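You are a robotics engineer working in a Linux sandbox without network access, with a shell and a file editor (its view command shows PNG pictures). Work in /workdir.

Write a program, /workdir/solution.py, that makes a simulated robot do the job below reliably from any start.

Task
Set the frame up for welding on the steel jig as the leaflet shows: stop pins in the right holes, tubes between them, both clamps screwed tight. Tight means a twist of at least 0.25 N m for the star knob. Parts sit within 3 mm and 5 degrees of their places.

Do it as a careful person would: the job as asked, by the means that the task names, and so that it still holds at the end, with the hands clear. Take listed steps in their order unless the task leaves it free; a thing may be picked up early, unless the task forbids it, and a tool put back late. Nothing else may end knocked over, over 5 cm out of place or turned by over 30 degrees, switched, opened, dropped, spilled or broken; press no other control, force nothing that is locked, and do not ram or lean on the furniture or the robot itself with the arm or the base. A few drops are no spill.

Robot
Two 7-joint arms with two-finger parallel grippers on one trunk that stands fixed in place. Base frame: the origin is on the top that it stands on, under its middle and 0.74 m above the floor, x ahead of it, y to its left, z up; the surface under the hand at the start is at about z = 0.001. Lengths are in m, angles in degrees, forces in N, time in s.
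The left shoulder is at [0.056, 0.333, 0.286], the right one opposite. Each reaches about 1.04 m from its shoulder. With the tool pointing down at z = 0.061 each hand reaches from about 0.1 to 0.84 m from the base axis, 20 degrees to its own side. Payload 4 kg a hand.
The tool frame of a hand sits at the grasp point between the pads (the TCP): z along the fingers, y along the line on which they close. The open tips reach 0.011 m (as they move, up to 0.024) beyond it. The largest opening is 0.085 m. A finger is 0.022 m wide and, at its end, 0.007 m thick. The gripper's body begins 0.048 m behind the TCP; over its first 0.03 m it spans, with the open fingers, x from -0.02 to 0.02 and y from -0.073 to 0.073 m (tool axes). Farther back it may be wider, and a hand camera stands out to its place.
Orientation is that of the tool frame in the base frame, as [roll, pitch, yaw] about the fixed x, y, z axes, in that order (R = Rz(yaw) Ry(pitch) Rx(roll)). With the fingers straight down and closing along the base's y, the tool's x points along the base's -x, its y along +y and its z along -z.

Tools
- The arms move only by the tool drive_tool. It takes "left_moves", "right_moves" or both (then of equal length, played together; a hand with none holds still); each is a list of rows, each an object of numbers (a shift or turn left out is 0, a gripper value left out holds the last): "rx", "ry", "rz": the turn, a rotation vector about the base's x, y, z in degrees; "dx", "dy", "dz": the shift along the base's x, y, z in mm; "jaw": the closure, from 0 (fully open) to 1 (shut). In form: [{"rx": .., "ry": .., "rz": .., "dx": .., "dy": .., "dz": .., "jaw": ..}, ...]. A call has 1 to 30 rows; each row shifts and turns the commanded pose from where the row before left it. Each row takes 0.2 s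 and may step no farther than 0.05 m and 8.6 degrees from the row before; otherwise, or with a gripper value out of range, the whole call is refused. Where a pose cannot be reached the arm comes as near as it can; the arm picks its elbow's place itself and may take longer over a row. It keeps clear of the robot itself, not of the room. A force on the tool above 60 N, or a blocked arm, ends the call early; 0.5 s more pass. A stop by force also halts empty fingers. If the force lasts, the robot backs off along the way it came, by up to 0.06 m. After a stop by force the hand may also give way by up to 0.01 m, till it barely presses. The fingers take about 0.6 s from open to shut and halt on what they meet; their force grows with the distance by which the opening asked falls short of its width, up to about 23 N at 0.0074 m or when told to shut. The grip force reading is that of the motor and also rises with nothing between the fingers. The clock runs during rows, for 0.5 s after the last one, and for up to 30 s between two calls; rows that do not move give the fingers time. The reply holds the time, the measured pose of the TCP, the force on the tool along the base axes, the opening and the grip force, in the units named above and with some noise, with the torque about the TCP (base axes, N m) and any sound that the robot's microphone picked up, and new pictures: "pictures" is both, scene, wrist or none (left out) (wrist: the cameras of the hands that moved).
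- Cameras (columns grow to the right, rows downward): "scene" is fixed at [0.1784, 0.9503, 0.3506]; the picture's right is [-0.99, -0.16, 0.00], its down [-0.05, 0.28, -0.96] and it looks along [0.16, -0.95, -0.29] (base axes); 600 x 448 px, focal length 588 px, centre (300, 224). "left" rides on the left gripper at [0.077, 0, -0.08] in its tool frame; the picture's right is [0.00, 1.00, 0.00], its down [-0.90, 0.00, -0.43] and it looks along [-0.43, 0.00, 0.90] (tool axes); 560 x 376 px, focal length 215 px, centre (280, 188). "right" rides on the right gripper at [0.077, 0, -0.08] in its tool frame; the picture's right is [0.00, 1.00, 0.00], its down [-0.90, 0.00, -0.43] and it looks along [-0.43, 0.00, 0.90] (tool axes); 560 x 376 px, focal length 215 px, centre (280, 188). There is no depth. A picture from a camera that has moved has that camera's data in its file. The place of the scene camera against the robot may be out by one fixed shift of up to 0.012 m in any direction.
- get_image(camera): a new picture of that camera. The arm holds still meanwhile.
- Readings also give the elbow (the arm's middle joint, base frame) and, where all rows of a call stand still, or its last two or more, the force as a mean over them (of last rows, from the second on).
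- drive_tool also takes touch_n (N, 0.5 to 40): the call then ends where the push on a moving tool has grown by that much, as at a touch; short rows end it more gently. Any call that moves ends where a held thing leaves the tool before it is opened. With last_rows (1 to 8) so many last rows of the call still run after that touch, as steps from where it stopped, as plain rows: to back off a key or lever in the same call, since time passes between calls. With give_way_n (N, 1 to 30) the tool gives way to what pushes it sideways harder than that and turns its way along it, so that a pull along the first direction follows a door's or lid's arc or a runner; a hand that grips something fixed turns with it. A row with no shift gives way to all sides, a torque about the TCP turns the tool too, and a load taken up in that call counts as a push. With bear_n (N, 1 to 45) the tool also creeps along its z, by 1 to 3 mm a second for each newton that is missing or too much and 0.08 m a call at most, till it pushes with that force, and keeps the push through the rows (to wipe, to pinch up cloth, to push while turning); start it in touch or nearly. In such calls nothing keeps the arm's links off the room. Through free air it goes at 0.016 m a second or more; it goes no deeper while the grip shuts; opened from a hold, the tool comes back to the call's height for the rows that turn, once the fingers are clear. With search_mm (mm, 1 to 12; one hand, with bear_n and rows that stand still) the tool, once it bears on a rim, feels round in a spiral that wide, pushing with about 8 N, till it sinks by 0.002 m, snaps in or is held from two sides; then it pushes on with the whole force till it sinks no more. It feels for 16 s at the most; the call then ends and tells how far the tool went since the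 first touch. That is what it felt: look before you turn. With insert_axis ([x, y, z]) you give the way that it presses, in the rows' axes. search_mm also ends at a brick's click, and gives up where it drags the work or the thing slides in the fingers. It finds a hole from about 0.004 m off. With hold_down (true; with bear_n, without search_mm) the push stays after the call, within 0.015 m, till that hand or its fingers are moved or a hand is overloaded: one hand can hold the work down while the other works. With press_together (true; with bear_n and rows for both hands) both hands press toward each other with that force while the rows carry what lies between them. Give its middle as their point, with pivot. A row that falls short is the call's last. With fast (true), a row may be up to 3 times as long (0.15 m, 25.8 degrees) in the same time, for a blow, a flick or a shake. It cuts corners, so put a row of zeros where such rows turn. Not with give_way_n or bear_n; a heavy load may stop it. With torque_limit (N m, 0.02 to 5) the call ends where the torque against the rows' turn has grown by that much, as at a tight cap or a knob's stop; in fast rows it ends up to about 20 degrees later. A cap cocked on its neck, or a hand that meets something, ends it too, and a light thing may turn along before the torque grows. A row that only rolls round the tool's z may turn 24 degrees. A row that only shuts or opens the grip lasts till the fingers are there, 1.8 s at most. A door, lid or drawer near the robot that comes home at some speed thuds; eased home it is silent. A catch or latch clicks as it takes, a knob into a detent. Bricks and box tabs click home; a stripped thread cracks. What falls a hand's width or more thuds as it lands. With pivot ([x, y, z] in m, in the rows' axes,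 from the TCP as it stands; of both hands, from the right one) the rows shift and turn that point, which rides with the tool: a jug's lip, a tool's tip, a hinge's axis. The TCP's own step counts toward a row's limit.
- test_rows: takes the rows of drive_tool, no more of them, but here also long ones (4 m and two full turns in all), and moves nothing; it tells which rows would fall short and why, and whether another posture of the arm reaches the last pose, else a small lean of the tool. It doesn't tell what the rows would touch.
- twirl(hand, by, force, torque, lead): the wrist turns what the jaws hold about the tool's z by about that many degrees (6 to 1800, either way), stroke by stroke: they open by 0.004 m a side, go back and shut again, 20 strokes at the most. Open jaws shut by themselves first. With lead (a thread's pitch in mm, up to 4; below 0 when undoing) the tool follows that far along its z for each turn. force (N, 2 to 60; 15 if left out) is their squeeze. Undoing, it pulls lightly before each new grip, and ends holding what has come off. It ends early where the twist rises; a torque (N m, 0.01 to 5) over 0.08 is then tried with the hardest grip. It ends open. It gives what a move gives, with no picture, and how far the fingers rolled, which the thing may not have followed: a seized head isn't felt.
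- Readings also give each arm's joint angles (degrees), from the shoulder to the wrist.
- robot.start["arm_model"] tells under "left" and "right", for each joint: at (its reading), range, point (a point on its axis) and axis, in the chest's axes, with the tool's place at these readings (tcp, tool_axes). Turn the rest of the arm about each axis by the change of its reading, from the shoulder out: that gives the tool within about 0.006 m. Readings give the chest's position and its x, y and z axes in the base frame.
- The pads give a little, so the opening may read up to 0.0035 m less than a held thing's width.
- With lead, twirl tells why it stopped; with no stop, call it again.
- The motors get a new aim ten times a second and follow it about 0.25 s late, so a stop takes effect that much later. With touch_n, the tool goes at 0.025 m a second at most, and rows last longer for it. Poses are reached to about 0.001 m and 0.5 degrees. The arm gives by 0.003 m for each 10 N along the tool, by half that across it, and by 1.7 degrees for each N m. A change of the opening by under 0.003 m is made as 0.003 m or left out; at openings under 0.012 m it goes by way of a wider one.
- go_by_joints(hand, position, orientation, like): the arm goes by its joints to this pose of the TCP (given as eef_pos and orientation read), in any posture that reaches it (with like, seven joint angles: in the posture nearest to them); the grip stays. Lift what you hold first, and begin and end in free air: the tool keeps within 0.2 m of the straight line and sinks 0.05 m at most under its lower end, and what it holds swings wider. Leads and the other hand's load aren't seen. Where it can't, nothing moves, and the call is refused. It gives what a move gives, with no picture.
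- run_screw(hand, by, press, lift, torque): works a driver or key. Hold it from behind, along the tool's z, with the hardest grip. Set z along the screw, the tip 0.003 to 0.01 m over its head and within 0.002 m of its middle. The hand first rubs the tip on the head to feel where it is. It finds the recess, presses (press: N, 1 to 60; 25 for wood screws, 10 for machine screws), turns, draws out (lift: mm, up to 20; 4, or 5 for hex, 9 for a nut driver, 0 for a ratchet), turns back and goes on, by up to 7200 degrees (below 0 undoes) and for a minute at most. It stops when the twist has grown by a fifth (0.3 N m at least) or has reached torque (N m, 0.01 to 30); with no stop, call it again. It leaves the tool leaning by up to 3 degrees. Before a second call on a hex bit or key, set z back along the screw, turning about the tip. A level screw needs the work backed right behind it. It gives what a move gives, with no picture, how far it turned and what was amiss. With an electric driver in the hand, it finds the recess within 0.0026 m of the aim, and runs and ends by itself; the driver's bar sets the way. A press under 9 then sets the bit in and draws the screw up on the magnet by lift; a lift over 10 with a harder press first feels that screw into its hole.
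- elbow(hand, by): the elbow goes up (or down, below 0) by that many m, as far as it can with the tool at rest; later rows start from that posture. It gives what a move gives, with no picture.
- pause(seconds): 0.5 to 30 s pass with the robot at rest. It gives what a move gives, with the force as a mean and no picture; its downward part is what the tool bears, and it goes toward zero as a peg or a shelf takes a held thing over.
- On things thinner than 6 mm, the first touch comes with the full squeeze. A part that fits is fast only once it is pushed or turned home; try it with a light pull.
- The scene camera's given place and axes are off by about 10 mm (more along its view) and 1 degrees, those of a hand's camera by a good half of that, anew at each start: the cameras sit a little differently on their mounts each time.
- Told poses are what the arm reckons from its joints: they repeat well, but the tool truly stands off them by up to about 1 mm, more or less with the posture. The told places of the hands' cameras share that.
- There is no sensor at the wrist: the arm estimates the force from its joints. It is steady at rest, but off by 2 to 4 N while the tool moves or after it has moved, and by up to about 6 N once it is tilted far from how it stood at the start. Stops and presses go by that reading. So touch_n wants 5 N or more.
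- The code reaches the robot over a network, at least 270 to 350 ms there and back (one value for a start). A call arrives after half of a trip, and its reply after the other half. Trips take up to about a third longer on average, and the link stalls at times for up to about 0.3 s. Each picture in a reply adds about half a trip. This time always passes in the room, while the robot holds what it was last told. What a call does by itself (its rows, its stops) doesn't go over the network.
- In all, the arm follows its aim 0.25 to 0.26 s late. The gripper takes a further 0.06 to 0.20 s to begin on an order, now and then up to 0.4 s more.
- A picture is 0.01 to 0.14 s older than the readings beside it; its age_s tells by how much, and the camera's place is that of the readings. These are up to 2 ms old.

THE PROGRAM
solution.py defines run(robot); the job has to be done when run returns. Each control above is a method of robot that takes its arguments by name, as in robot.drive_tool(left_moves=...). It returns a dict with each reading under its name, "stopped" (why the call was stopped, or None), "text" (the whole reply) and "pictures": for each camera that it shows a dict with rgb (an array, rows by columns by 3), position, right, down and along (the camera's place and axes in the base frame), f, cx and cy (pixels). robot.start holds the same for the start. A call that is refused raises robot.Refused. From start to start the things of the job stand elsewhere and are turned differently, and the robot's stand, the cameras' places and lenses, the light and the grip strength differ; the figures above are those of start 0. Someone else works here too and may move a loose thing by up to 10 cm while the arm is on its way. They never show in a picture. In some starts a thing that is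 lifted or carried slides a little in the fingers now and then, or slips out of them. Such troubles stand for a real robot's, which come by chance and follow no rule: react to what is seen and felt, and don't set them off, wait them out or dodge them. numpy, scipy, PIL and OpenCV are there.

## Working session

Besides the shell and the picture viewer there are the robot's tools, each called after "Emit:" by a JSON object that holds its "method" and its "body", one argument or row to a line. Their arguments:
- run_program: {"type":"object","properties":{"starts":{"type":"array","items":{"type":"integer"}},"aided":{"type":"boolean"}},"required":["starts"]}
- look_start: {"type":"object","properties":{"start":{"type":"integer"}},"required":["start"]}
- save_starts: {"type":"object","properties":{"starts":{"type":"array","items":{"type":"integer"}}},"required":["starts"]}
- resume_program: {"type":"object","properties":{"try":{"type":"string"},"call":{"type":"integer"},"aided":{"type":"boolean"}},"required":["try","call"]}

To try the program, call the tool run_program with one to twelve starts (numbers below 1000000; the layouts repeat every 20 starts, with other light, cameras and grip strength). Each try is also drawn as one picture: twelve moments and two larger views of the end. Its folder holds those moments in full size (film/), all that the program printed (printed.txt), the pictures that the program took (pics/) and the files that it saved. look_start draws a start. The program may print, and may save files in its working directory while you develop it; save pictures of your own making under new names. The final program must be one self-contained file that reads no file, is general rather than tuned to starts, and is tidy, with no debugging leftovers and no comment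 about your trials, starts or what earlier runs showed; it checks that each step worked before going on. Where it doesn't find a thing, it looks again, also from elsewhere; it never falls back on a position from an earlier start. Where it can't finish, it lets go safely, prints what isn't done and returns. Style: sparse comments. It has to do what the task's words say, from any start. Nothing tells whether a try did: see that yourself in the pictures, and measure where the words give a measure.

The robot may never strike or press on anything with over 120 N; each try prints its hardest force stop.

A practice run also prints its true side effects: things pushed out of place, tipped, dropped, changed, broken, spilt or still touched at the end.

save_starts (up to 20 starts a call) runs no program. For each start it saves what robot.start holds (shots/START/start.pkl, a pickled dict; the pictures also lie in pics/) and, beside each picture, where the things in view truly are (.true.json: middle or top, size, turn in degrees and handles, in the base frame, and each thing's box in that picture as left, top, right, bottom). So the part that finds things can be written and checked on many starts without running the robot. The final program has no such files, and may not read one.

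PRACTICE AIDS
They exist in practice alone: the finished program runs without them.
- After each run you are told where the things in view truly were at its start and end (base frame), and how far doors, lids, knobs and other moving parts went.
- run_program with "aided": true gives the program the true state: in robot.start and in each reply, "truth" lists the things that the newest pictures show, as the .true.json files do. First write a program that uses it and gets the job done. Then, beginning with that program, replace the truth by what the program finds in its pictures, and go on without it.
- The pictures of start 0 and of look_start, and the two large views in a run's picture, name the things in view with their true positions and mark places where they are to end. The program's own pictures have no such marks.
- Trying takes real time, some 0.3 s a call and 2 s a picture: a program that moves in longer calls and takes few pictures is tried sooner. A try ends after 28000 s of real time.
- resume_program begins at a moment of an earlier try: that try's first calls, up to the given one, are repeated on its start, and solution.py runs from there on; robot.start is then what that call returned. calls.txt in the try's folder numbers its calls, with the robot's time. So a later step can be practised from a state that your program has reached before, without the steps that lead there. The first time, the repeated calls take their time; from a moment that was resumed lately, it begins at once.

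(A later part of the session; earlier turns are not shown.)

```bash
cd /workdir && cat src/50_job.py src/90_run.py src/dev_log.py build.sh scratch/fn.sh scratch/ed.py scratch/sh.py scratch/t10.py scratch/off.py; ls runs; ls scratch
```

```text
class Slot:
    """A place on the jig; entry is the height from which a part goes straight down into it."""

    def __init__(self, kind, p, yaw, entry):
        self.kind, self.nominal, self.entry = kind, pose(p, yaw), entry
        self.part = self.found = None
        self.tries = 0
        self.tight = False

    def __str__(self):
        return '{} at x = {:.0f} mm, y = {:.0f} mm on the jig'.format(self.kind.name, *self.nominal[:2, 3] * 1000)

    @property
    def done(self):
        return self.part is not None and (self.tight or self.kind is not KNOB)

    def holds(self, found):
        """Whether a part found at this pose on the jig sits well."""
        if found is None or self.kind.tilt(found) > 3:
            return False
        off, askew = apart(self.kind.alike(found, self.nominal), self.nominal)
        return off < 0.0025 and (askew < 3 or not self.kind.slender)


class Job(Handler):
    NUDGES = np.array([(0, 0), (0, 0), (0, 1), (0, -1), (1, 0), (-1, 0), (1.2, 1.2), (-1.2, -1.2)]) * 0.001
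    THREAD = 0.0097

    def __init__(self, robot):
        super().__init__(robot)
        pins = [(x * u, y * v, 0) for y, x, (u, v) in product((-1, 1), (1, -1), ((0.05, 0.15), (0.1, 0.1)))]
        self.slots = ([Slot(PIN, p, 0, 0.02) for p in sorted(pins, key=lambda p: p[1])]
                      + [Slot(LONG, (0.0735 * s, 0, 0), 90 * s, 0.038) for s in (1, -1)]
                      + [Slot(SHORT, (0, 0.1235 * s, 0), 90 + 90 * s, 0.038) for s in (1, -1)]
                      + [Slot(CROSS, (0, 0, 0), 0, 0.025)]
                      + [Slot(BAR, (0, 0.05 * s, 0.025), 0, 0.027) for s in (1, -1)]
                      + [Slot(KNOB, (0, 0.05 * s, 0.04 + self.THREAD), 0, 0.004) for s in (1, -1)])

    def placed(self, kind):
        return [slot for slot in self.slots if slot.kind is kind and slot.part]

    def loose(self):
        return [part for part in self.parts if all(slot.part is not part for slot in self.slots)]

    def goal(self, slot):
        """Where on the jig to set a part down, given where its neighbours have come to lie."""
        goal, longs = slot.nominal, [other.found[:2, 3] - other.nominal[:2, 3] for other in self.placed(LONG)]
        if slot.kind is LONG:
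            return goal @ pose((0, -0.001, 0))
        if slot.kind is SHORT and len(longs) == 2:
            s = np.sign(goal[1, 3])
            far, near = s * longs[0][1] - longs[0][0], s * longs[1][1] + longs[1][0]
            return shifted(goal, np.clip(((near - far) / 2, s * (near + far + 0.003) / 4, 0), -0.0015, 0.0015))
        if slot.kind is CROSS and len(longs) == 2:
            return pose((*np.mean(longs, 0), 0), heading((0.13, longs[0][1] - longs[1][1])))
        return goal

    def insert(self, arm, slot, end):
        """Brings the held part over its place and down into it."""
        kind = slot.kind
        turned = inv(self.jig @ self.goal(slot)) @ end
        inward = self.jig[:3, :3] @ slot.nominal[:3, 1] * 0.004 * (kind is LONG and not self.placed(SHORT))
        seat = arm.jig @ self.goal(slot) @ turned @ arm.grasp
        if not self.travel(arm, shifted(seat, inward + UP * (slot.entry + 0.016))):
            raise Trouble(f'no way to the place of the {slot}')
        for nudge in self.NUDGES:
            view = self.look(arm)
            self.in_hand(arm, view)
            seat = register(view, arm.jig) @ shifted(self.goal(slot), (*nudge, 0)) @ turned @ arm.grasp
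            if inward.any():
                arm.move(shifted(seat, inward + UP * (slot.entry + 0.008)))
                if not arm.shift(-UP * (slot.entry - 0.003), step=0.005, touch_n=7):
                    arm.home_in(seat, (0.009, 0.007, 0.005, 0.003))
            else:
                arm.home_in(seat, slot.entry + np.array([0.011, 0.008, 0.005, 0.0025]))
            arm.shift(UP * (seat[2, 3] - 0.004 - arm.at[2, 3]), step=0.003, touch_n=6)
            if arm.at[2, 3] - seat[2, 3] < (0.0016 if kind in (CROSS, KNOB) else 0.004):
                return
            arm.move(shifted(seat, inward + UP * (slot.entry + 0.016)), step=0.02)
        raise Trouble(f'the {slot} does not go in')

    def start_thread(self, arm):
        """Gives the knob its first turn, so that it stays on the stud when it is let go."""
        knob, obstacles = pose((arm.at @ inv(arm.grasp))[:3, 3]), self.obstacles()
        pressed = inv(knob) @ shifted(arm.aim, -UP * 0.001)
        path = list(takewhile(lambda T: arm.strain(T) < np.inf and clearance(hand_balls(arm.gap), T, obstacles) > 0.001,
                              [knob @ pose(yaw=-a) @ pressed for a in range(0, 65, 8)]))
        if path and arm.reaches(path):
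            arm.move(path)

    def measure(self, part, goal, view):
        """Where on the jig a part lies that should be near a goal there, or None."""
        kind, jig = part.kind, register(view, view.arm.jig)
        fits = []
        for mm in (1.5, 6):
            fits.append(self.fit(kind, jig @ goal, [view], kind.level(mm), part))
            if fits[-1].good:
                return inv(jig) @ fits[-1].T
        faint = fits[0]
        return inv(jig) @ faint.T if faint.match > 0.65 and faint.tint > 0.45 and faint.shown > 0.5 else None

    def book(self, slot, part, found):
        slot.part, slot.found, part.T = part, found, self.jig @ found

    def exposed(self):
        """The tubes and bars in place that nothing holds yet."""
        held_by = {LONG: self.placed(CROSS) + self.placed(BAR), SHORT: self.placed(BAR), CROSS: self.placed(BAR)}
        knobs = [slot.nominal[1, 3] for slot in self.placed(KNOB)]
        return ([slot for kind in held_by for slot in self.placed(kind) if not held_by[kind]]
                + [slot for slot in self.placed(BAR) if slot.nominal[1, 3] not in knobs])

    def inspect(self, slots, view=None):
        """Measures parts at their places; one that two views show out of place counts as loose again."""
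        views, astray = [], {}
        for _ in range(2):
            if view is None and slots:
                points = np.vstack([apply(slot.part.T, slot.kind.balls[::4, :3]) for slot in slots])
                view = self.look_at(points, 0.14 + 0.35 * np.ptp(points, axis=0).max(), views)
            if view is None:
                break
            astray = {}
            for slot in slots:
                found = self.measure(slot.part, slot.found, view)
                if slot.holds(found):
                    self.book(slot, slot.part, found)
                else:
                    astray[slot] = found
            slots, views, view = list(astray), [view], None
        for slot, found in astray.items():
            part, slot.part = slot.part, None
            if found is None:
                self.find_again(part)
            else:
                part.T = self.jig @ found

    def tighten(self, slot):
        """Screws a knob down until the twist has risen, tries it once more and looks that it is down."""
        part, grip = slot.part, min(KNOB.grips, key=lambda grip: grip.cost + grip.T[2, 2])
        stops = [(stop, arm) for arm in self.arms
                 for stop in self.stops(arm, KNOB, self.jig @ slot.nominal, grip, (0.012,), self.obstacles(part))]
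        for stop, arm in sorted(stops, key=lambda each: each[0].cost + apart(each[0].T, each[1].aim)[1] / 90):
            if self.travel(arm, shifted(stop.T, UP * 0.06), stop.gap):
                break
        else:
            raise Trouble(f'no way to the {slot}')
        arm.home_in(arm.jig @ inv(self.jig) @ stop.T, (0.025, 0.012, 0.005))
        arm.shift(UP * (stop.T[2, 3] - arm.at[2, 3]), step=0.004, touch_n=9)
        stalls = 0
        for _ in range(6):
            reply = self.link.call('twirl', hand=arm.name, by=1080, force=15, torque=0.5, lead=1.5)
            arm.aim = arm.at
            stalls = stalls + 1 if 'rose to the torque' in (reply['stopped'] or '') else 0
            firm = stalls > 1 and reply['fingers rolled'] < 15
            if firm or arm.at[2, 3] < stop.T[2, 3] - 1.4 * self.THREAD:
                break
        self.withdraw(arm, 0.08)
        view, down = self.look(arm), shifted(slot.nominal, -UP * self.THREAD)
        found = self.measure(part, down, view)
        if found is not None and apart(found, down)[0] < 0.0025:
            self.book(slot, part, found)
            slot.tight = firm
        else:
            self.inspect([slot], view)

    def place(self, slot, part):
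        """Takes a part straight to its place; tells whether there is a way to."""
        plan = self.take(part, lambda: self.plan(part, part.T, self.jig @ self.goal(slot)))
        if plan:
            self.insert(plan.arm, slot, plan.drop.T @ inv(plan.grip.T))
            if slot.kind is KNOB:
                self.start_thread(plan.arm)
            self.release(plan.arm)
            self.book(slot, part, part.kind.alike(self.goal(slot), inv(self.jig) @ part.T))
            self.inspect([slot] + [other for other in self.exposed() if other is not slot], self.look(plan.arm))
        return plan is not None

    def fill(self, slot):
        """Does the next thing that is needed to get a part into a place."""
        goal = self.jig @ self.goal(slot)
        for part in self.loose():
            over_jig = self.plate().distance(apply(part.T, part.kind.balls[:, :3]) * (1, 1, 0)).min() < 0.001
            if part.kind is slot.kind and slot.holds(inv(self.jig) @ part.T):
                return self.book(slot, part, inv(self.jig) @ part.T)
            if part.kind is not slot.kind and over_jig and self.lay_aside(part):
                return
        parts = sorted((part for part in self.loose() if part.kind is slot.kind),
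                       key=lambda part: np.linalg.norm(part.middle - goal[:3, 3]) - part.strayed)
        if not parts:
            if not self.seek(slot.kind, self.last_seen.get(slot.kind, goal[:3, 3])):
                raise Stuck(f'no {slot.kind.name} can be found')
            return
        for part in parts:
            if self.place(slot, part) or self.lay_aside(part, goal):
                return
        for other in self.loose():
            near = clearance(slot.kind.balls, parts[0].T, other.kind.boxes(other.T)) < 0.03
            if other not in parts and near and self.lay_aside(other):
                return
        self.find_again(parts[0])

    def work(self):
        first = self.find_the_jig()
        self.find_the_leaflet(self.calibrate(first) + self.calibrate(self.link.other(first)))
        self.survey()
        self.assemble()

    def assemble(self):
        mishap = False
        while slot := next((slot for slot in self.slots if not slot.done), None):
            slot.tries += 1
            if slot.tries > 12:
                raise Stuck(f'too many tries at the {slot}')
            try:
                if mishap:
                    self.free_hands()
                    self.inspect(self.exposed())
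                elif slot.part:
                    self.tighten(slot)
                else:
                    self.fill(slot)
                slot.tries, mishap = slot.tries - mishap, False
            except (Trouble, self.link.robot.Refused):
                mishap = True

    def stand_clear(self):
        """Lets go of anything still held and takes both hands away from the work."""
        for arm in sorted(self.arms, key=lambda arm: arm.held is None):
            try:
                if arm.held and not arm.lost_hold:
                    arm.shift(-UP * arm.at[2, 3], step=0.005, touch_n=6)
                if arm.held:
                    self.release(arm)
                self.park(arm)
            except (Trouble, self.link.robot.Refused) as trouble:
                print(f'The {arm.name} hand is not clear:', trouble)


def run(robot):
    job = Job(robot)
    try:
        job.work()
    except (Stuck, Trouble, robot.Refused) as reason:
        print('Stopped:', reason)
    finally:
        job.stand_clear()
    for slot in job.slots:
        if not slot.done:
            print('Not done:', slot)


import pickle, time, traceback
np.set_printoptions(precision=4, suppress=True, linewidth=200)
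_log = open('log.txt', 'w'); _S = {}
def L(*a):
    print(f"[{_S['rec'].n} {_S['rec'].clock:.0f}s]", *a, file=_log, flush=True)
def P(T):
    if T is None: return 'None'
    return '(%.1f %.1f %.1f y%.1f t%.1f)' % (*(T[:3, 3] * 1000), heading(T[:, 0]), np.degrees(np.arccos(np.clip(T[2, 2], -1, 1))))
class Rec:
    def __init__(s, robot):
        s._r = robot; s.start = robot.start; s.Refused = robot.Refused; s.n = 0; s.clock = 0; _S['rec'] = s; s.truth = None
    def __getattr__(s, name):
        def call(**kw):
            s.n += 1
            try: r = getattr(s._r, name)(**kw)
            except s.Refused as e:
                L('  # REFUSED', name, str(e)[:300]); raise
            s.clock = r.get('clock', s.clock); s.truth = r.get('truth') or s.truth
            extra = [l for l in r['text'].split('\n') if l and not l.startswith(('left_', 'right_', 'chest', 'clock', 'right joints', 'left joints', 'taken', 'stops so')) and 'as much as was asked' not in l]
            if name == 'test_rows' and 'short' in r['text'] or name not in ('test_rows', 'go_by_joints') and extra: L('  #', name, str(extra)[:300])
            if name == 'go_by_joints': L('  # joints', kw['hand'], np.round(kw['like']), r[kw['hand'] + '_joint angles'], r['stopped'])
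            return r
        return call
def _wrap(cls, name, after, before=None):
    f = getattr(cls, name)
    def g(self, *a, **k):
        if before: before(self, *a, **k)
        try: r = f(self, *a, **k)
        except (Trouble, Stuck) as t:
            if not getattr(t, 'said', 0): L('TROUBLE in', name, ':', t); t.said = 1; _S.setdefault('troubles', []).append(f"{_S['rec'].n}:{str(t)[:60]}")
            raise
        after(self, r, *a, **k); return r
    setattr(cls, name, g)
def _who(*skip):
    return [f.name for f in traceback.extract_stack() if f.name not in ('g', '_who', '<listcomp>', '<lambda>', '<genexpr>') + skip][-1]
def _dump(job, view, arm):
    who = _who('_dump', 'look', 'look_at')
    n = _S['rec'].n; _S['view'] = n
    pickle.dump(dict(png=cv2.imencode('.png', view.raw.astype(np.uint8))[1], f=arm.focal, centre=arm.centre, tool=view.tool, gap=arm.gap, eye=arm.eye, arm=arm.name, jig=arm.jig, white=arm.white, wjig=job.jig,
                     bodies=[(b.T, b.half, b.radius) for b in job.screens(arm)], truth=_S['rec'].truth, held=arm.held and arm.held.kind.name, grasp=arm.grasp, leaflet=job.leaflet, bare=np.packbits(job.bare),
                     slots=[s.part and job.parts.index(s.part) if s.part in job.parts else None for s in job.slots],
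                     rack=job.rack and (job.rack.T, job.rack.half), parts=[(p.kind.name, p.T, p is arm.held) for p in job.parts]), open(f'v{n:04d}_{who}.pkl', 'wb'))
    if who not in ('insert', 'place'): L('  view', who, arm.name, view.p.round(3), np.round(arm.read('joint angles')).astype(int))
def _terr(kind, T):
    tr = [t for t in _S['rec'].truth or [] if t['name'] == kind.name]
    if not tr: return ''
    m = apply(T, kind.middle); t = min(tr, key=lambda t: np.linalg.norm(m - t['centre']))
    return f"err{((m - t['centre']) * 1000).round(1)} yaw{t['yaw']} tilt{t.get('tilt')}" if np.linalg.norm(m - t['centre']) < 0.1 else 'no truth'
def _fit(f, r, *a, **k):
    who = _who('_fit', 'fit')
    if who not in ('scan', 'sightings') and (who != 'identify' or f.agreement > 0.55) and not (who == 'measure' and f.good and f.agreement > 0.8):
        L('   fit', who, f.kind.name, P(f.T), 'sh%.2f m%.2f ag%.2f ti%.2f' % (f.shown, f.match, f.agreement, f.tint), _terr(f.kind, f.T))
_wrap(Lookout, 'look', _dump); _wrap(Fit, 'refine', _fit)
_wrap(Lookout, 'calibrate', lambda j, r, arm: L('calibrated', arm.name, len(r), P(arm.jig), arm.eye[:3, 3], arm.white))
_wrap(Lookout, 'find_the_leaflet', lambda j, r, v: L('leaflet', np.round(j.leaflet, 3)))
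_wrap(Lookout, 'survey', lambda j, r: [L('  part', p.kind.name, P(p.T), _terr(p.kind, p.T)) for p in j.parts if not p.strayed and p.kind is not PIN] and L('missing', [(k.name, j.missing(k)) for k in KINDS if j.missing(k)]))
_wrap(Bench, 'travel', lambda j, r, arm, T, gap=None: r or L('  no travel', arm.name, P(T), arm.read('joint angles')))
def _plan(r): return r and (r.arm.name, 'pick', P(r.pick.T), 'drop', P(r.drop.T), 'gap', round(r.pick.gap, 4), 'cost', round(r.cost, 1), 'G', r.grip.T[:3, 3].round(3))
_wrap(Handler, 'plan', lambda j, r, part, *a, **k: _who() != 'detour' and L('plan', part.kind.name, P(part.T), _plan(r)))
_wrap(Handler, 'detour', lambda j, r, part, *a, **k: L('DETOUR', part.kind.name, P(part.T), _plan(r)))
_wrap(Handler, 'pick', lambda j, r, part, plan: L('pick', r, 'gap', plan.arm.gap, plan.arm.read('wrist_force')))
_wrap(Lookout, 'in_hand', lambda j, r, arm, v: L('  in hand', r, P(inv(arm.grasp)), 'jig', P(inv(arm.jig) @ register(v, arm.jig))))
_wrap(Lookout, 'seek', lambda j, r, kind, near: L('SEEK', kind.name, near.round(3), r and (P(r.T), _terr(kind, r.T))))
_wrap(Lookout, 'sightings', lambda j, r, kind, *a: L('  sightings', len(r), [(P(f.T), round(f.agreement, 2)) for f in r[:2]]))
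def _home(a, r, T, h): _S['seat'] = T; L('  homed', ((a.at[:3, 3] - T[:3, 3]) * 1000).round(1), rotvec(a.at[:3, :3] @ T[:3, :3].T).round(2), np.round(a.read('joint angles')).astype(int))
_wrap(Arm, 'home_in', _home)
def _shift(a, r, by, **o):
    if 'touch_n' in o and a.held and 'seat' in _S: L('  down', r, ((a.at[:3, 3] - _S['seat'][:3, 3]) * 1000).round(1), a.read('wrist_force'))
_wrap(Arm, 'shift', _shift)
def _state(j):
    pass
_wrap(Job, 'inspect', lambda j, r, slots, *a: L('INSPECT', [(s.kind.name[:5], P(inv(s.nominal) @ s.found) if s.part else 'OUT') for s in slots]))
_wrap(Job, 'tighten', lambda j, r, slot: L('TIGHT', slot, slot.tight, P(slot.found)))
_wrap(Job, 'fill', lambda *a, **k: None, lambda j, slot: L('==', slot, 'try', slot.tries, 'cpu', round(time.process_time())))
for _n in ('insert', 'place', 'free_hands', 'set_down', 'take', 'work', 'stand_clear'): _wrap(Job, _n, lambda *a, **k: None)
_run = run
def run(robot):
    rec = Rec(robot); t = time.process_time()
    try: _run(rec)
    except Exception: L(traceback.format_exc()); raise
    finally: L('end, cpu', round(time.process_time() - t)); print('clock', rec.clock, 'calls', rec.n, _S.get('troubles'))
#!/bin/sh
cd /workdir; cat src/[0-9]*.py > solution.py
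[ -n "$1" ] && cat src/dev_$1.py >> solution.py
python3 -c "import ast;ast.parse(open('solution.py').read())" && wc -l solution.py
show () 
{ 
    grep -v -e '  part' -e homed -e '# joints' runs/$1/log.txt | awk -F'[[ ]' -v a=$2 -v b=$3 '$2>=a && $2<=b' | sed 's/ on the jig//; s/np.float64//g' | cut -c1-${4:-220}
}
def sub(f,a,b):
    f='/workdir/src/'+f; s=open(f).read(); assert s.count(a)==1,(f,a,s.count(a)); open(f,'w').write(s.replace(a,b))
def swap(f,a,b,new):
    """replace from marker a up to (not including) marker b; b None = end of file"""
    f='/workdir/src/'+f; s=open(f).read(); assert s.count(a)==1,(f,a,s.count(a)); i=s.index(a); j=len(s) if b is None else s.index(b,i+1); open(f,'w').write(s[:i]+new+s[j:])
import sys,glob; sys.path.insert(0,'/workdir/scratch')
from off import *
import PIL.Image
def sheet(ims,out,cols=3):
    h,w=ims[0].shape[:2]; ims=[cv2.resize(i,(w,h)) for i in ims]; ims+= [ims[0]*0]*(-len(ims)%cols)
    PIL.Image.fromarray(np.vstack([np.hstack(ims[i:i+cols]) for i in range(0,len(ims),cols)])).save(out)
def V(run,n): return mkview(glob.glob(f'/workdir/runs/{run}/v{int(n):04d}_*.pkl')[0])
def P(T): return '(%.1f %.1f %.1f y%.1f t%.1f)' % (*(T[:3, 3] * 1000), heading(T[:, 0]), np.degrees(np.arccos(np.clip(T[2, 2], -1, 1))))
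if __name__=='__main__':
    ims=[]
    for a in sys.argv[1:]:
        run,ns=a.split(':')
        for n in ns.split(','):
            im=draw(V(run,n),sc=1); cv2.putText(im,f'{run} {n}',(5,15),0,.5,(255,255,0)); ims.append(im)
    sheet(ims,'/workdir/scratch/sh.png',3 if len(ims)>4 else 2)
import sys,os,re; sys.path.insert(0,'/workdir/scratch')
from sh import *
def cases(run):
    log=open(f'/workdir/runs/{run}/log.txt').read().split('\n'); seeks=sorted(int(os.path.basename(f)[1:5]) for f in glob.glob(f'/workdir/runs/{run}/v*_seek.pkl'))
    for l in log:
        m=re.match(r"\[(\d+) \d+s\] SEEK (.*?) \[(.*?)\] (.*)",l)
        if m:
            n=int(m[1]); ns=[s for s in seeks if s<=n][-2:]
            yield run,ns,K[m[2]],np.array(m[3].split(),float),m[4]
def test(run,ns,kind,near,old=''):
    vs=[V(run,n) for n in ns]; j=world(vs[0]); t0=time.time()
    g=[f.T for f in j.sightings(kind,vs[0],near*(1,1,0),0.15)[:8]]
    if g: g+=[f.T for f in j.sightings(kind,vs[1],apply(g[0],kind.middle),0.07)[:4]]
    T=j.identify(kind,g,vs) if g else None
    print(run,ns,kind.name,'old',old[:90],'\n    new',T is not None and (P(T),apply(T,kind.middle).round(3),'yz',T[2,1].round(1)),round(time.time()-t0),flush=True)
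    if T is None: return [zoom(draw(v,[],3),v,near,3,330) for v in vs]
    if kind.twins[1:]: print('      twins',[round(j.evidence(j.fit(kind,T@t,vs,kind.loose(1))),1) for t in kind.twins])
    return [zoom(draw(v,[(Fit(kind,T,vs,j.things()),(255,0,0))],3),v,apply(T,kind.middle),3,330 if kind.slender else 150) for v in vs]
if __name__=='__main__':
    cs=[c for r in ('011_start0','011_start4') for c in cases(r) if c[2] is not PIN]
    cs=cs[:6]+cs[-2:]+[('009_start2',(494,497),KNOB,np.array([.37,-.08,0]))]
    ims=[]
    for c in cs: ims+=test(*c)
    sheet([cv2.resize(i,(330,330),interpolation=cv2.INTER_AREA) for i in ims],'scratch/sh.png',6)
import pickle,glob,sys,time,types
sys.path.insert(0,'/workdir'); sys.path.insert(0,'/workdir/scratch')
import importlib.util
exec("".join(open(f).read() for f in sorted(glob.glob("/workdir/src/[0-9]*.py"))))
from mont import mont
np.set_printoptions(precision=3,suppress=True,linewidth=200)
K={k.name:k for k in KINDS}
def mkview(f,white=None):
    d=pickle.load(open(f,'rb'))
    rgb=cv2.imdecode(d['png'],1) if 'png' in d else d['rgb']
    arm=types.SimpleNamespace(at=d['tool'],gap=d['gap'],eye=d['eye'],name=d['arm'],white=d.get('white',white),focal=d['f'],centre=d['centre'],size=np.array([560,376]),jig=d['jig'])
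    v=View(arm,dict(rgb=rgb),[Box(*b) for b in d['bodies']]); v.d=d
    return v
def draw(v,fits=(),sc=2,mask=False):
    im=cv2.resize((255*(v.raw/255)**.8).astype(np.uint8),None,fx=sc,fy=sc,interpolation=cv2.INTER_CUBIC)
    if mask:
        uv=np.dstack(np.meshgrid(np.arange(0,560,4.),np.arange(0,376,4.)))
        for u,w in uv[~v.shows(v.onto(uv,0.0))]: cv2.circle(im,(int(u*sc),int(w*sc)),1,(255,0,255),-1)
    for f,c in fits:
        E,_=f.visible(v)
        for u,w in f.pixels(v,f.T,E[:,:3]): cv2.circle(im,(int(round(((u+.5)*sc-.5)*4)),int(round(((w+.5)*sc-.5)*4))),4,c,-1,cv2.LINE_AA,2)
    return im
import json
def truth_of(s):
    th={}
    for f in glob.glob(f'/workdir/shots/{s%20}/pics/*.true.json'):
        for t in json.load(open(f))['things']: th[tuple(t['centre'])]=t
    return list(th.values())
def world(v):
    """A Job as it stood when the view was taken."""
    j=Job.__new__(Job); d=v.d
    class Fake:
        Refused=Exception; start=pickle.load(open('/workdir/shots/0/start.pkl','rb'))
    Job.__init__(j,Fake); j.jig=d['wjig']; j.rack=d['rack'] and Box(*d['rack']); j.leaflet=(-.22,.22)
    j.parts=[Part(K[n],T,False) for n,T,h in d['parts'] if not h]
    return j
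def zoom(im,v,p,sc,w=210):
    u,x=(v.project(np.array(p))*sc).astype(int); im=np.pad(im,((w,w),(w,w),(0,0))); u=np.clip(u,0,im.shape[1]-2*w); x=np.clip(x,0,im.shape[0]-2*w)
    return im[x:x+2*w,u:u+2*w].copy()
002_start0
003_start0
004_start0
005_start0
006_start0
007_start0
007_start1
007_start6
007_start9
008_start1
008_start2
009_start0
009_start1
009_start2
010_start2
011_start0
011_start1
011_start2
011_start3
011_start4
011_start5
012_start0
013_start0
a.txt
b.txt
base0.py
base1.py
cal0.py
cal1.py
col.py
ed.py
exp_tail.py
fn.sh
geo.py
lay.png
layouts.txt
leaf.py
leafA.png
leafB.png
m1.py
m2.py
m_left0.png
m_left1.png
m_right0.png
m_right1.png
m_scene0.png
m_scene1.png
mkexp.py
mont.py
off.py
plan_off.py
sh.png
sh.py
state.b64
t1.py
t10.py
t2.py
t3.py
t4.py
t5.py
t6.py
t7.png
t7.py
t8.py
t9.py
v.png
```

```bash
cd /workdir && . scratch/fn.sh; for s in 0 1 2 3 4 5; do cat runs/011_start$s/printed.txt | cut -c1-700; done; echo; grep -n "==\|TROUBLE" runs/011_start5/log.txt | cut -c1-150 | tail -40
```

```text
Stopped: too many tries at the long tube at x = -74 mm, y = 0 mm on the jig
Not done: long tube at x = -74 mm, y = 0 mm on the jig
Not done: short tube at x = 0 mm, y = -124 mm on the jig
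Not done: cross tube at x = 0 mm, y = 0 mm on the jig
Not done: clamp bar at x = 0 mm, y = 50 mm on the jig
Not done: clamp bar at x = 0 mm, y = -50 mm on the jig
Not done: star knob at x = 0 mm, y = 50 mm on the jig
Not done: star knob at x = 0 mm, y = -50 mm on the jig
clock 1577.3 calls 643 ['371:the short tube at x = 0 mm, y = -124 mm on the jig does not ', '520:the long tube is not where it was', '574:the long tube slipped out', '640:too many tries at the long tube at x = -74 mm, y = 0 mm on t']
clock 1328.4 calls 484 None
clock 1275.7 calls 437 None
Stopped: too many tries at the star knob at x = 0 mm, y = 50 mm on the jig
Not done: star knob at x = 0 mm, y = 50 mm on the jig
Not done: star knob at x = 0 mm, y = -50 mm on the jig
clock 1514.6 calls 539 ['109:the stop pin slipped out', '403:the star knob could not be taken', '415:the star knob could not be taken', '427:the star knob could not be taken', '439:the star knob could not be taken', '451:the star knob could not be taken', '463:the star knob could not be taken', '475:the star knob could not be taken', '487:the star knob could not be taken', '499:the star knob could not be taken', '511:the star knob could not be taken', '523:the star knob could not be taken', '535:the star knob could not be taken', '535:too many tries at the star knob at x = 0 mm, y = 50 mm on th']
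clock 1898.0 calls 683 ['159:the stop pin slipped out', '311:the long tube slipped out', '341:the left arm did not get there: ', '360:the long tube is not where it was']
Stopped: too many tries at the star knob at x = 0 mm, y = -50 mm on the jig
Not done: star knob at x = 0 mm, y = -50 mm on the jig
clock 1463.4 calls 620 ['162:the stop pin slipped out', '232:the long tube slipped out', '464:the star knob is not where it was', '478:the star knob is not where it was', '492:the star knob is not where it was', '506:the star knob is not where it was', '520:the star knob is not where it was', '534:the star knob is not where it was', '548:the star knob is not where it was', '562:the star knob is not where it was', '576:the star knob is not where it was', '590:the star knob is not where it was', '604:the star knob is not where it was', '618:the star knob is not where it was', '618:too many tries at the star knob at x = 0 mm, y = -50 mm on t']

90:[153 305s] == stop pin at x = -100 mm, y = 100 mm on the jig try 1 cpu 26
96:[162 318s] TROUBLE in travel : the stop pin slipped out
110:[169 335s] == stop pin at x = -100 mm, y = 100 mm on the jig try 2 cpu 37
120:[187 366s] == stop pin at x = 50 mm, y = 150 mm on the jig try 1 cpu 38
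130:[205 394s] == stop pin at x = -50 mm, y = 150 mm on the jig try 1 cpu 39
140:[223 420s] == long tube at x = 74 mm, y = 0 mm on the jig try 1 cpu 41
146:[232 435s] TROUBLE in travel : the long tube slipped out
165:[245 476s] == long tube at x = 74 mm, y = 0 mm on the jig try 2 cpu 61
176:[265 514s] == long tube at x = -74 mm, y = 0 mm on the jig try 1 cpu 63
187:[282 543s] == short tube at x = 0 mm, y = 124 mm on the jig try 1 cpu 64
202:[302 583s] == short tube at x = 0 mm, y = -124 mm on the jig try 1 cpu 68
239:[361 676s] == cross tube at x = 0 mm, y = 0 mm on the jig try 1 cpu 72
253:[380 713s] == clamp bar at x = 0 mm, y = 50 mm on the jig try 1 cpu 75
264:[401 759s] == clamp bar at x = 0 mm, y = -50 mm on the jig try 1 cpu 77
275:[422 800s] == star knob at x = 0 mm, y = 50 mm on the jig try 1 cpu 79
293:[455 1044s] == star knob at x = 0 mm, y = -50 mm on the jig try 1 cpu 81
310:[464 1063s] TROUBLE in pick : the star knob is not where it was
314:[468 1076s] == star knob at x = 0 mm, y = -50 mm on the jig try 2 cpu 94
332:[478 1099s] TROUBLE in pick : the star knob is not where it was
336:[482 1112s] == star knob at x = 0 mm, y = -50 mm on the jig try 3 cpu 107
352:[492 1135s] TROUBLE in pick : the star knob is not where it was
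356:[496 1148s] == star knob at x = 0 mm, y = -50 mm on the jig try 4 cpu 121
376:[506 1170s] TROUBLE in pick : the star knob is not where it was
380:[510 1183s] == star knob at x = 0 mm, y = -50 mm on the jig try 5 cpu 134
398:[520 1206s] TROUBLE in pick : the star knob is not where it was
402:[524 1218s] == star knob at x = 0 mm, y = -50 mm on the jig try 6 cpu 147
422:[534 1241s] TROUBLE in pick : the star knob is not where it was
426:[538 1254s] == star knob at x = 0 mm, y = -50 mm on the jig try 7 cpu 160
443:[548 1276s] TROUBLE in pick : the star knob is not where it was
447:[552 1288s] == star knob at x = 0 mm, y = -50 mm on the jig try 8 cpu 172
465:[562 1309s] TROUBLE in pick : the star knob is not where it was
469:[566 1321s] == star knob at x = 0 mm, y = -50 mm on the jig try 9 cpu 183
487:[576 1344s] TROUBLE in pick : the star knob is not where it was
491:[580 1357s] == star knob at x = 0 mm, y = -50 mm on the jig try 10 cpu 197
511:[590 1381s] TROUBLE in pick : the star knob is not where it was
515:[594 1393s] == star knob at x = 0 mm, y = -50 mm on the jig try 11 cpu 210
533:[604 1418s] TROUBLE in pick : the star knob is not where it was
537:[608 1429s] == star knob at x = 0 mm, y = -50 mm on the jig try 12 cpu 222
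555:[618 1454s] TROUBLE in pick : the star knob is not where it was
556:[618 1454s] TROUBLE in work : too many tries at the star knob at x = 0 mm, y = -50 mm on the jig
```

```bash
cd /workdir && grep -h "INSPECT" runs/011_start*/log.txt | grep -v "stop" | cut -c1-260 | sed 's/ t0.0//g' | head -70
```

```text
[275 569s] INSPECT [('long ', '(-0.6 -1.3 -0.0 y-0.2)')]
[294 602s] INSPECT [('long ', '(0.7 -0.5 -0.0 y0.1)'), ('long ', '(-1.0 -1.0 -0.0 y-0.1)')]
[313 639s] INSPECT [('short', '(-0.6 -0.7 0.0 y-0.4)'), ('long ', '(-1.3 -0.6 -0.0 y0.2)'), ('long ', '(0.2 -0.9 -0.0 y-0.1)')]
[394 808s] INSPECT [('long ', '(0.1 -1.6 -0.0 y0.1)'), ('long ', 'OUT'), ('short', '(1.1 -0.8 0.0 y-0.1)')]
[526 1227s] INSPECT [('long ', '(0.1 -1.7 -0.0 y-0.1)'), ('short', '(-0.8 -1.2 0.0 y-0.3)')]
[592 1428s] INSPECT [('long ', '(-0.2 -1.8 -0.0 y-0.1)'), ('short', '(-1.0 -1.1 0.0 y-0.3)')]
[279 555s] INSPECT [('long ', '(1.4 -0.7 0.0 y0.4)')]
[299 586s] INSPECT [('long ', '(-0.9 -0.8 0.0 y-0.0)'), ('long ', '(1.5 -0.5 0.0 y0.3)')]
[334 647s] INSPECT [('short', '(-1.0 -1.8 0.0 y0.3)'), ('long ', '(1.4 -1.1 0.0 y-0.1)'), ('long ', '(-1.3 -1.0 -0.0 y0.0)')]
[352 680s] INSPECT [('short', '(-0.5 1.0 25.0 y-179.9 t180.0)'), ('long ', '(1.2 -1.4 0.0 y-0.0)'), ('long ', '(-0.9 -0.8 -0.0 y0.1)'), ('short', '(1.2 -1.0 0.0 y-0.1)')]
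[370 712s] INSPECT [('cross', '(0.3 1.6 -0.0 y-179.6)'), ('short', '(-1.3 -1.7 0.0 y0.3)'), ('short', '(-0.6 0.9 25.0 y-179.7 t180.0)')]
[390 752s] INSPECT [('clamp', '(-0.0 -0.3 -0.0 y179.9)')]
[408 782s] INSPECT [('clamp', '(-0.7 -0.3 -0.0 y179.9)'), ('clamp', '(-0.2 -0.6 -0.0 y179.9)')]
[428 818s] INSPECT [('star ', '(-0.6 -0.3 -0.0 y51.5)'), ('clamp', '(-1.1 0.2 -0.0 y179.8)')]
[467 1097s] INSPECT [('star ', '(-0.0 -0.5 -0.0 y115.8)')]
[239 462s] INSPECT [('long ', '(0.5 -0.9 -0.0 y-0.1)')]
[259 495s] INSPECT [('long ', '(-0.4 -1.3 -0.0 y-0.1)'), ('long ', '(0.4 -0.6 -0.0 y-0.1)')]
[278 531s] INSPECT [('short', '(-0.3 -0.7 25.0 y-179.7 t180.0)'), ('long ', '(0.1 -1.1 0.0 y-0.2)'), ('long ', '(-0.3 -1.5 -0.0 y0.0)')]
[296 564s] INSPECT [('short', '(-0.9 0.0 0.0 y-0.1)'), ('long ', '(0.1 -1.3 0.0 y-0.1)'), ('long ', '(-0.3 -1.3 0.0 y0.0)'), ('short', '(-0.8 0.0 25.0 y179.6 t180.0)')]
[314 596s] INSPECT [('cross', '(-0.5 -0.1 -0.0 y-179.9)'), ('short', '(-2.1 -0.4 25.0 y-179.7 t180.0)'), ('short', '(1.3 0.4 -0.0 y-0.0)')]
[333 633s] INSPECT [('clamp', '(0.2 0.7 -0.0 y-179.6)')]
[348 663s] INSPECT [('clamp', '(-0.8 0.1 -0.0 y-179.8)'), ('clamp', '(0.5 0.4 0.0 y-179.7)')]
[370 703s] INSPECT [('star ', '(0.5 0.2 0.0 y174.1)'), ('clamp', '(-0.8 0.2 -0.0 y-179.8)')]
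[417 1009s] INSPECT [('star ', '(-0.2 -0.6 0.0 y50.9)')]
[116 238s] INSPECT []
[246 461s] INSPECT [('long ', '(0.2 -0.8 0.0 y0.2)')]
[266 493s] INSPECT [('long ', '(-0.0 -1.3 -0.0 y0.1)'), ('long ', '(0.4 -0.6 -0.0 y0.1)')]
[312 572s] INSPECT [('short', '(-0.8 -1.1 0.0 y0.0)'), ('long ', '(0.1 -0.7 0.0 y-0.7)'), ('long ', '(-0.4 -1.6 0.0 y0.0)')]
[335 612s] INSPECT [('short', '(-0.3 -0.3 -0.0 y-0.5)'), ('long ', '(0.2 -1.4 0.0 y-0.3)'), ('long ', '(-1.0 -1.8 0.0 y-0.2)'), ('short', '(-1.0 -1.3 0.0 y-0.4)')]
[353 643s] INSPECT [('cross', '(0.7 0.7 -0.0 y179.9)'), ('short', '(-1.9 -0.9 0.0 y0.1)'), ('short', '(-0.3 -0.1 -0.0 y-0.4)')]
[374 690s] INSPECT [('clamp', '(2.0 0.3 -0.0 y-179.7)')]
[392 719s] INSPECT [('clamp', '(1.1 0.3 0.0 y179.8)'), ('clamp', '(0.7 0.2 0.0 y-179.7)')]
[406 794s] INSPECT [('clamp', '(0.8 0.6 0.0 y-179.8)'), ('clamp', '(-0.4 0.6 0.0 y179.7)')]
[418 860s] INSPECT [('clamp', '(1.1 0.6 0.0 y-179.8)'), ('clamp', '(0.1 0.5 0.0 y179.9)')]
[430 924s] INSPECT [('clamp', '(0.5 0.6 0.0 y-179.7)'), ('clamp', '(-0.4 0.5 0.0 y179.8)')]
[442 983s] INSPECT [('clamp', '(0.8 0.5 0.0 y-179.8)'), ('clamp', '(-0.2 0.5 -0.0 y179.8)')]
[454 1050s] INSPECT [('clamp', '(1.0 1.0 0.0 y-179.8)'), ('clamp', '(-0.1 0.8 -0.0 y179.8)')]
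[466 1116s] INSPECT [('clamp', '(0.9 0.6 0.0 y-179.8)'), ('clamp', '(-0.2 0.5 -0.0 y179.8)')]
[478 1182s] INSPECT [('clamp', '(0.9 0.8 0.0 y-179.8)'), ('clamp', '(-0.2 0.7 -0.0 y179.7)')]
[490 1247s] INSPECT [('clamp', '(0.9 0.8 0.0 y-179.7)'), ('clamp', '(-0.1 0.6 -0.0 y179.8)')]
[502 1313s] INSPECT [('clamp', '(0.8 0.8 0.0 y-179.8)'), ('clamp', '(-0.1 0.6 -0.0 y179.8)')]
[514 1377s] INSPECT [('clamp', '(0.9 0.7 0.0 y-179.8)'), ('clamp', '(-0.0 0.5 -0.0 y179.8)')]
[526 1443s] INSPECT [('clamp', '(0.9 0.6 0.0 y-179.8)'), ('clamp', '(-0.2 0.4 -0.0 y179.8)')]
[166 363s] INSPECT []
[302 598s] INSPECT [('long ', '(-0.0 -1.3 0.0 y0.1)')]
[326 663s] INSPECT [('long ', '(-0.3 -1.3 0.0 y0.0)')]
[345 715s] INSPECT [('long ', '(-0.1 -1.5 0.0 y0.1)')]
[364 779s] INSPECT [('long ', '(-0.1 -1.4 0.0 y0.1)')]
[513 1174s] INSPECT [('long ', '(0.1 -0.6 0.0 y0.1)'), ('long ', '(0.0 -1.4 0.0 y0.1)')]
[533 1211s] INSPECT [('short', '(-0.2 -0.3 25.0 y179.9 t180.0)'), ('long ', '(-0.0 -0.6 0.0 y0.4)'), ('long ', '(0.1 -0.6 0.0 y0.2)')]
[550 1242s] INSPECT [('short', '(1.7 0.2 -0.0 y-0.1)'), ('long ', '(-0.3 -1.5 0.0 y0.1)'), ('long ', '(0.6 -0.1 -0.0 y0.2)'), ('short', '(-0.8 0.5 25.0 y179.6 t180.0)')]
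[568 1274s] INSPECT [('cross', '(1.0 0.1 0.0 y-179.7)'), ('short', '(-0.7 -0.4 25.0 y180.0 t180.0)'), ('short', '(1.1 -0.1 -0.0 y-0.0)')]
[590 1318s] INSPECT [('clamp', '(-0.3 -0.2 -0.0 y180.0)')]
[609 1350s] INSPECT [('clamp', '(0.7 -0.7 0.0 y179.8)'), ('clamp', '(0.4 -0.6 0.0 y180.0)')]
[628 1380s] INSPECT [('star ', '(0.5 0.2 0.0 y173.8)'), ('clamp', '(0.8 -0.7 0.0 y179.8)')]
[663 1637s] INSPECT [('star ', '(-0.5 -0.1 0.0 y62.7)')]
[169 335s] INSPECT []
[245 476s] INSPECT []
[265 514s] INSPECT [('long ', '(0.2 -0.8 -0.0 y-0.3)')]
[282 543s] INSPECT [('long ', '(0.5 -0.6 -0.0 y0.2)'), ('long ', '(0.4 -0.6 -0.0 y-0.4)')]
[302 583s] INSPECT [('short', '(-1.1 0.6 25.0 y179.9 t180.0)'), ('long ', '(2.0 -1.1 -0.0 y-0.5)'), ('long ', '(1.0 -0.8 0.0 y0.1)')]
[361 676s] INSPECT [('short', '(1.6 -0.2 0.0 y-0.0)'), ('long ', '(0.8 -0.7 -0.0 y-0.1)'), ('long ', '(0.5 -0.8 -0.0 y0.4)'), ('short', '(-0.3 0.3 25.0 y179.9 t180.0)')]
[380 713s] INSPECT [('cross', '(1.0 0.7 0.0 y-179.3)'), ('short', '(0.1 0.4 25.0 y180.0 t180.0)'), ('short', '(0.7 -0.7 0.0 y-0.0)')]
[401 759s] INSPECT [('clamp', '(-0.8 -0.1 0.0 y179.8)')]
[422 800s] INSPECT [('clamp', '(-0.1 0.9 -0.0 y179.6)'), ('clamp', '(-0.6 -0.0 0.0 y179.9)')]
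[442 830s] INSPECT [('star ', '(0.3 -0.4 -0.0 y115.6)'), ('clamp', '(-0.5 0.8 0.0 y179.6)')]
[468 1076s] INSPECT [('clamp', '(-0.7 0.4 0.0 y179.5)')]
[482 1112s] INSPECT [('clamp', '(-0.9 0.4 0.0 y179.5)')]
[496 1148s] INSPECT [('clamp', '(-0.7 1.1 0.0 y179.6)')]
[510 1183s] INSPECT [('clamp', '(-0.8 0.7 0.0 y179.6)')]
```

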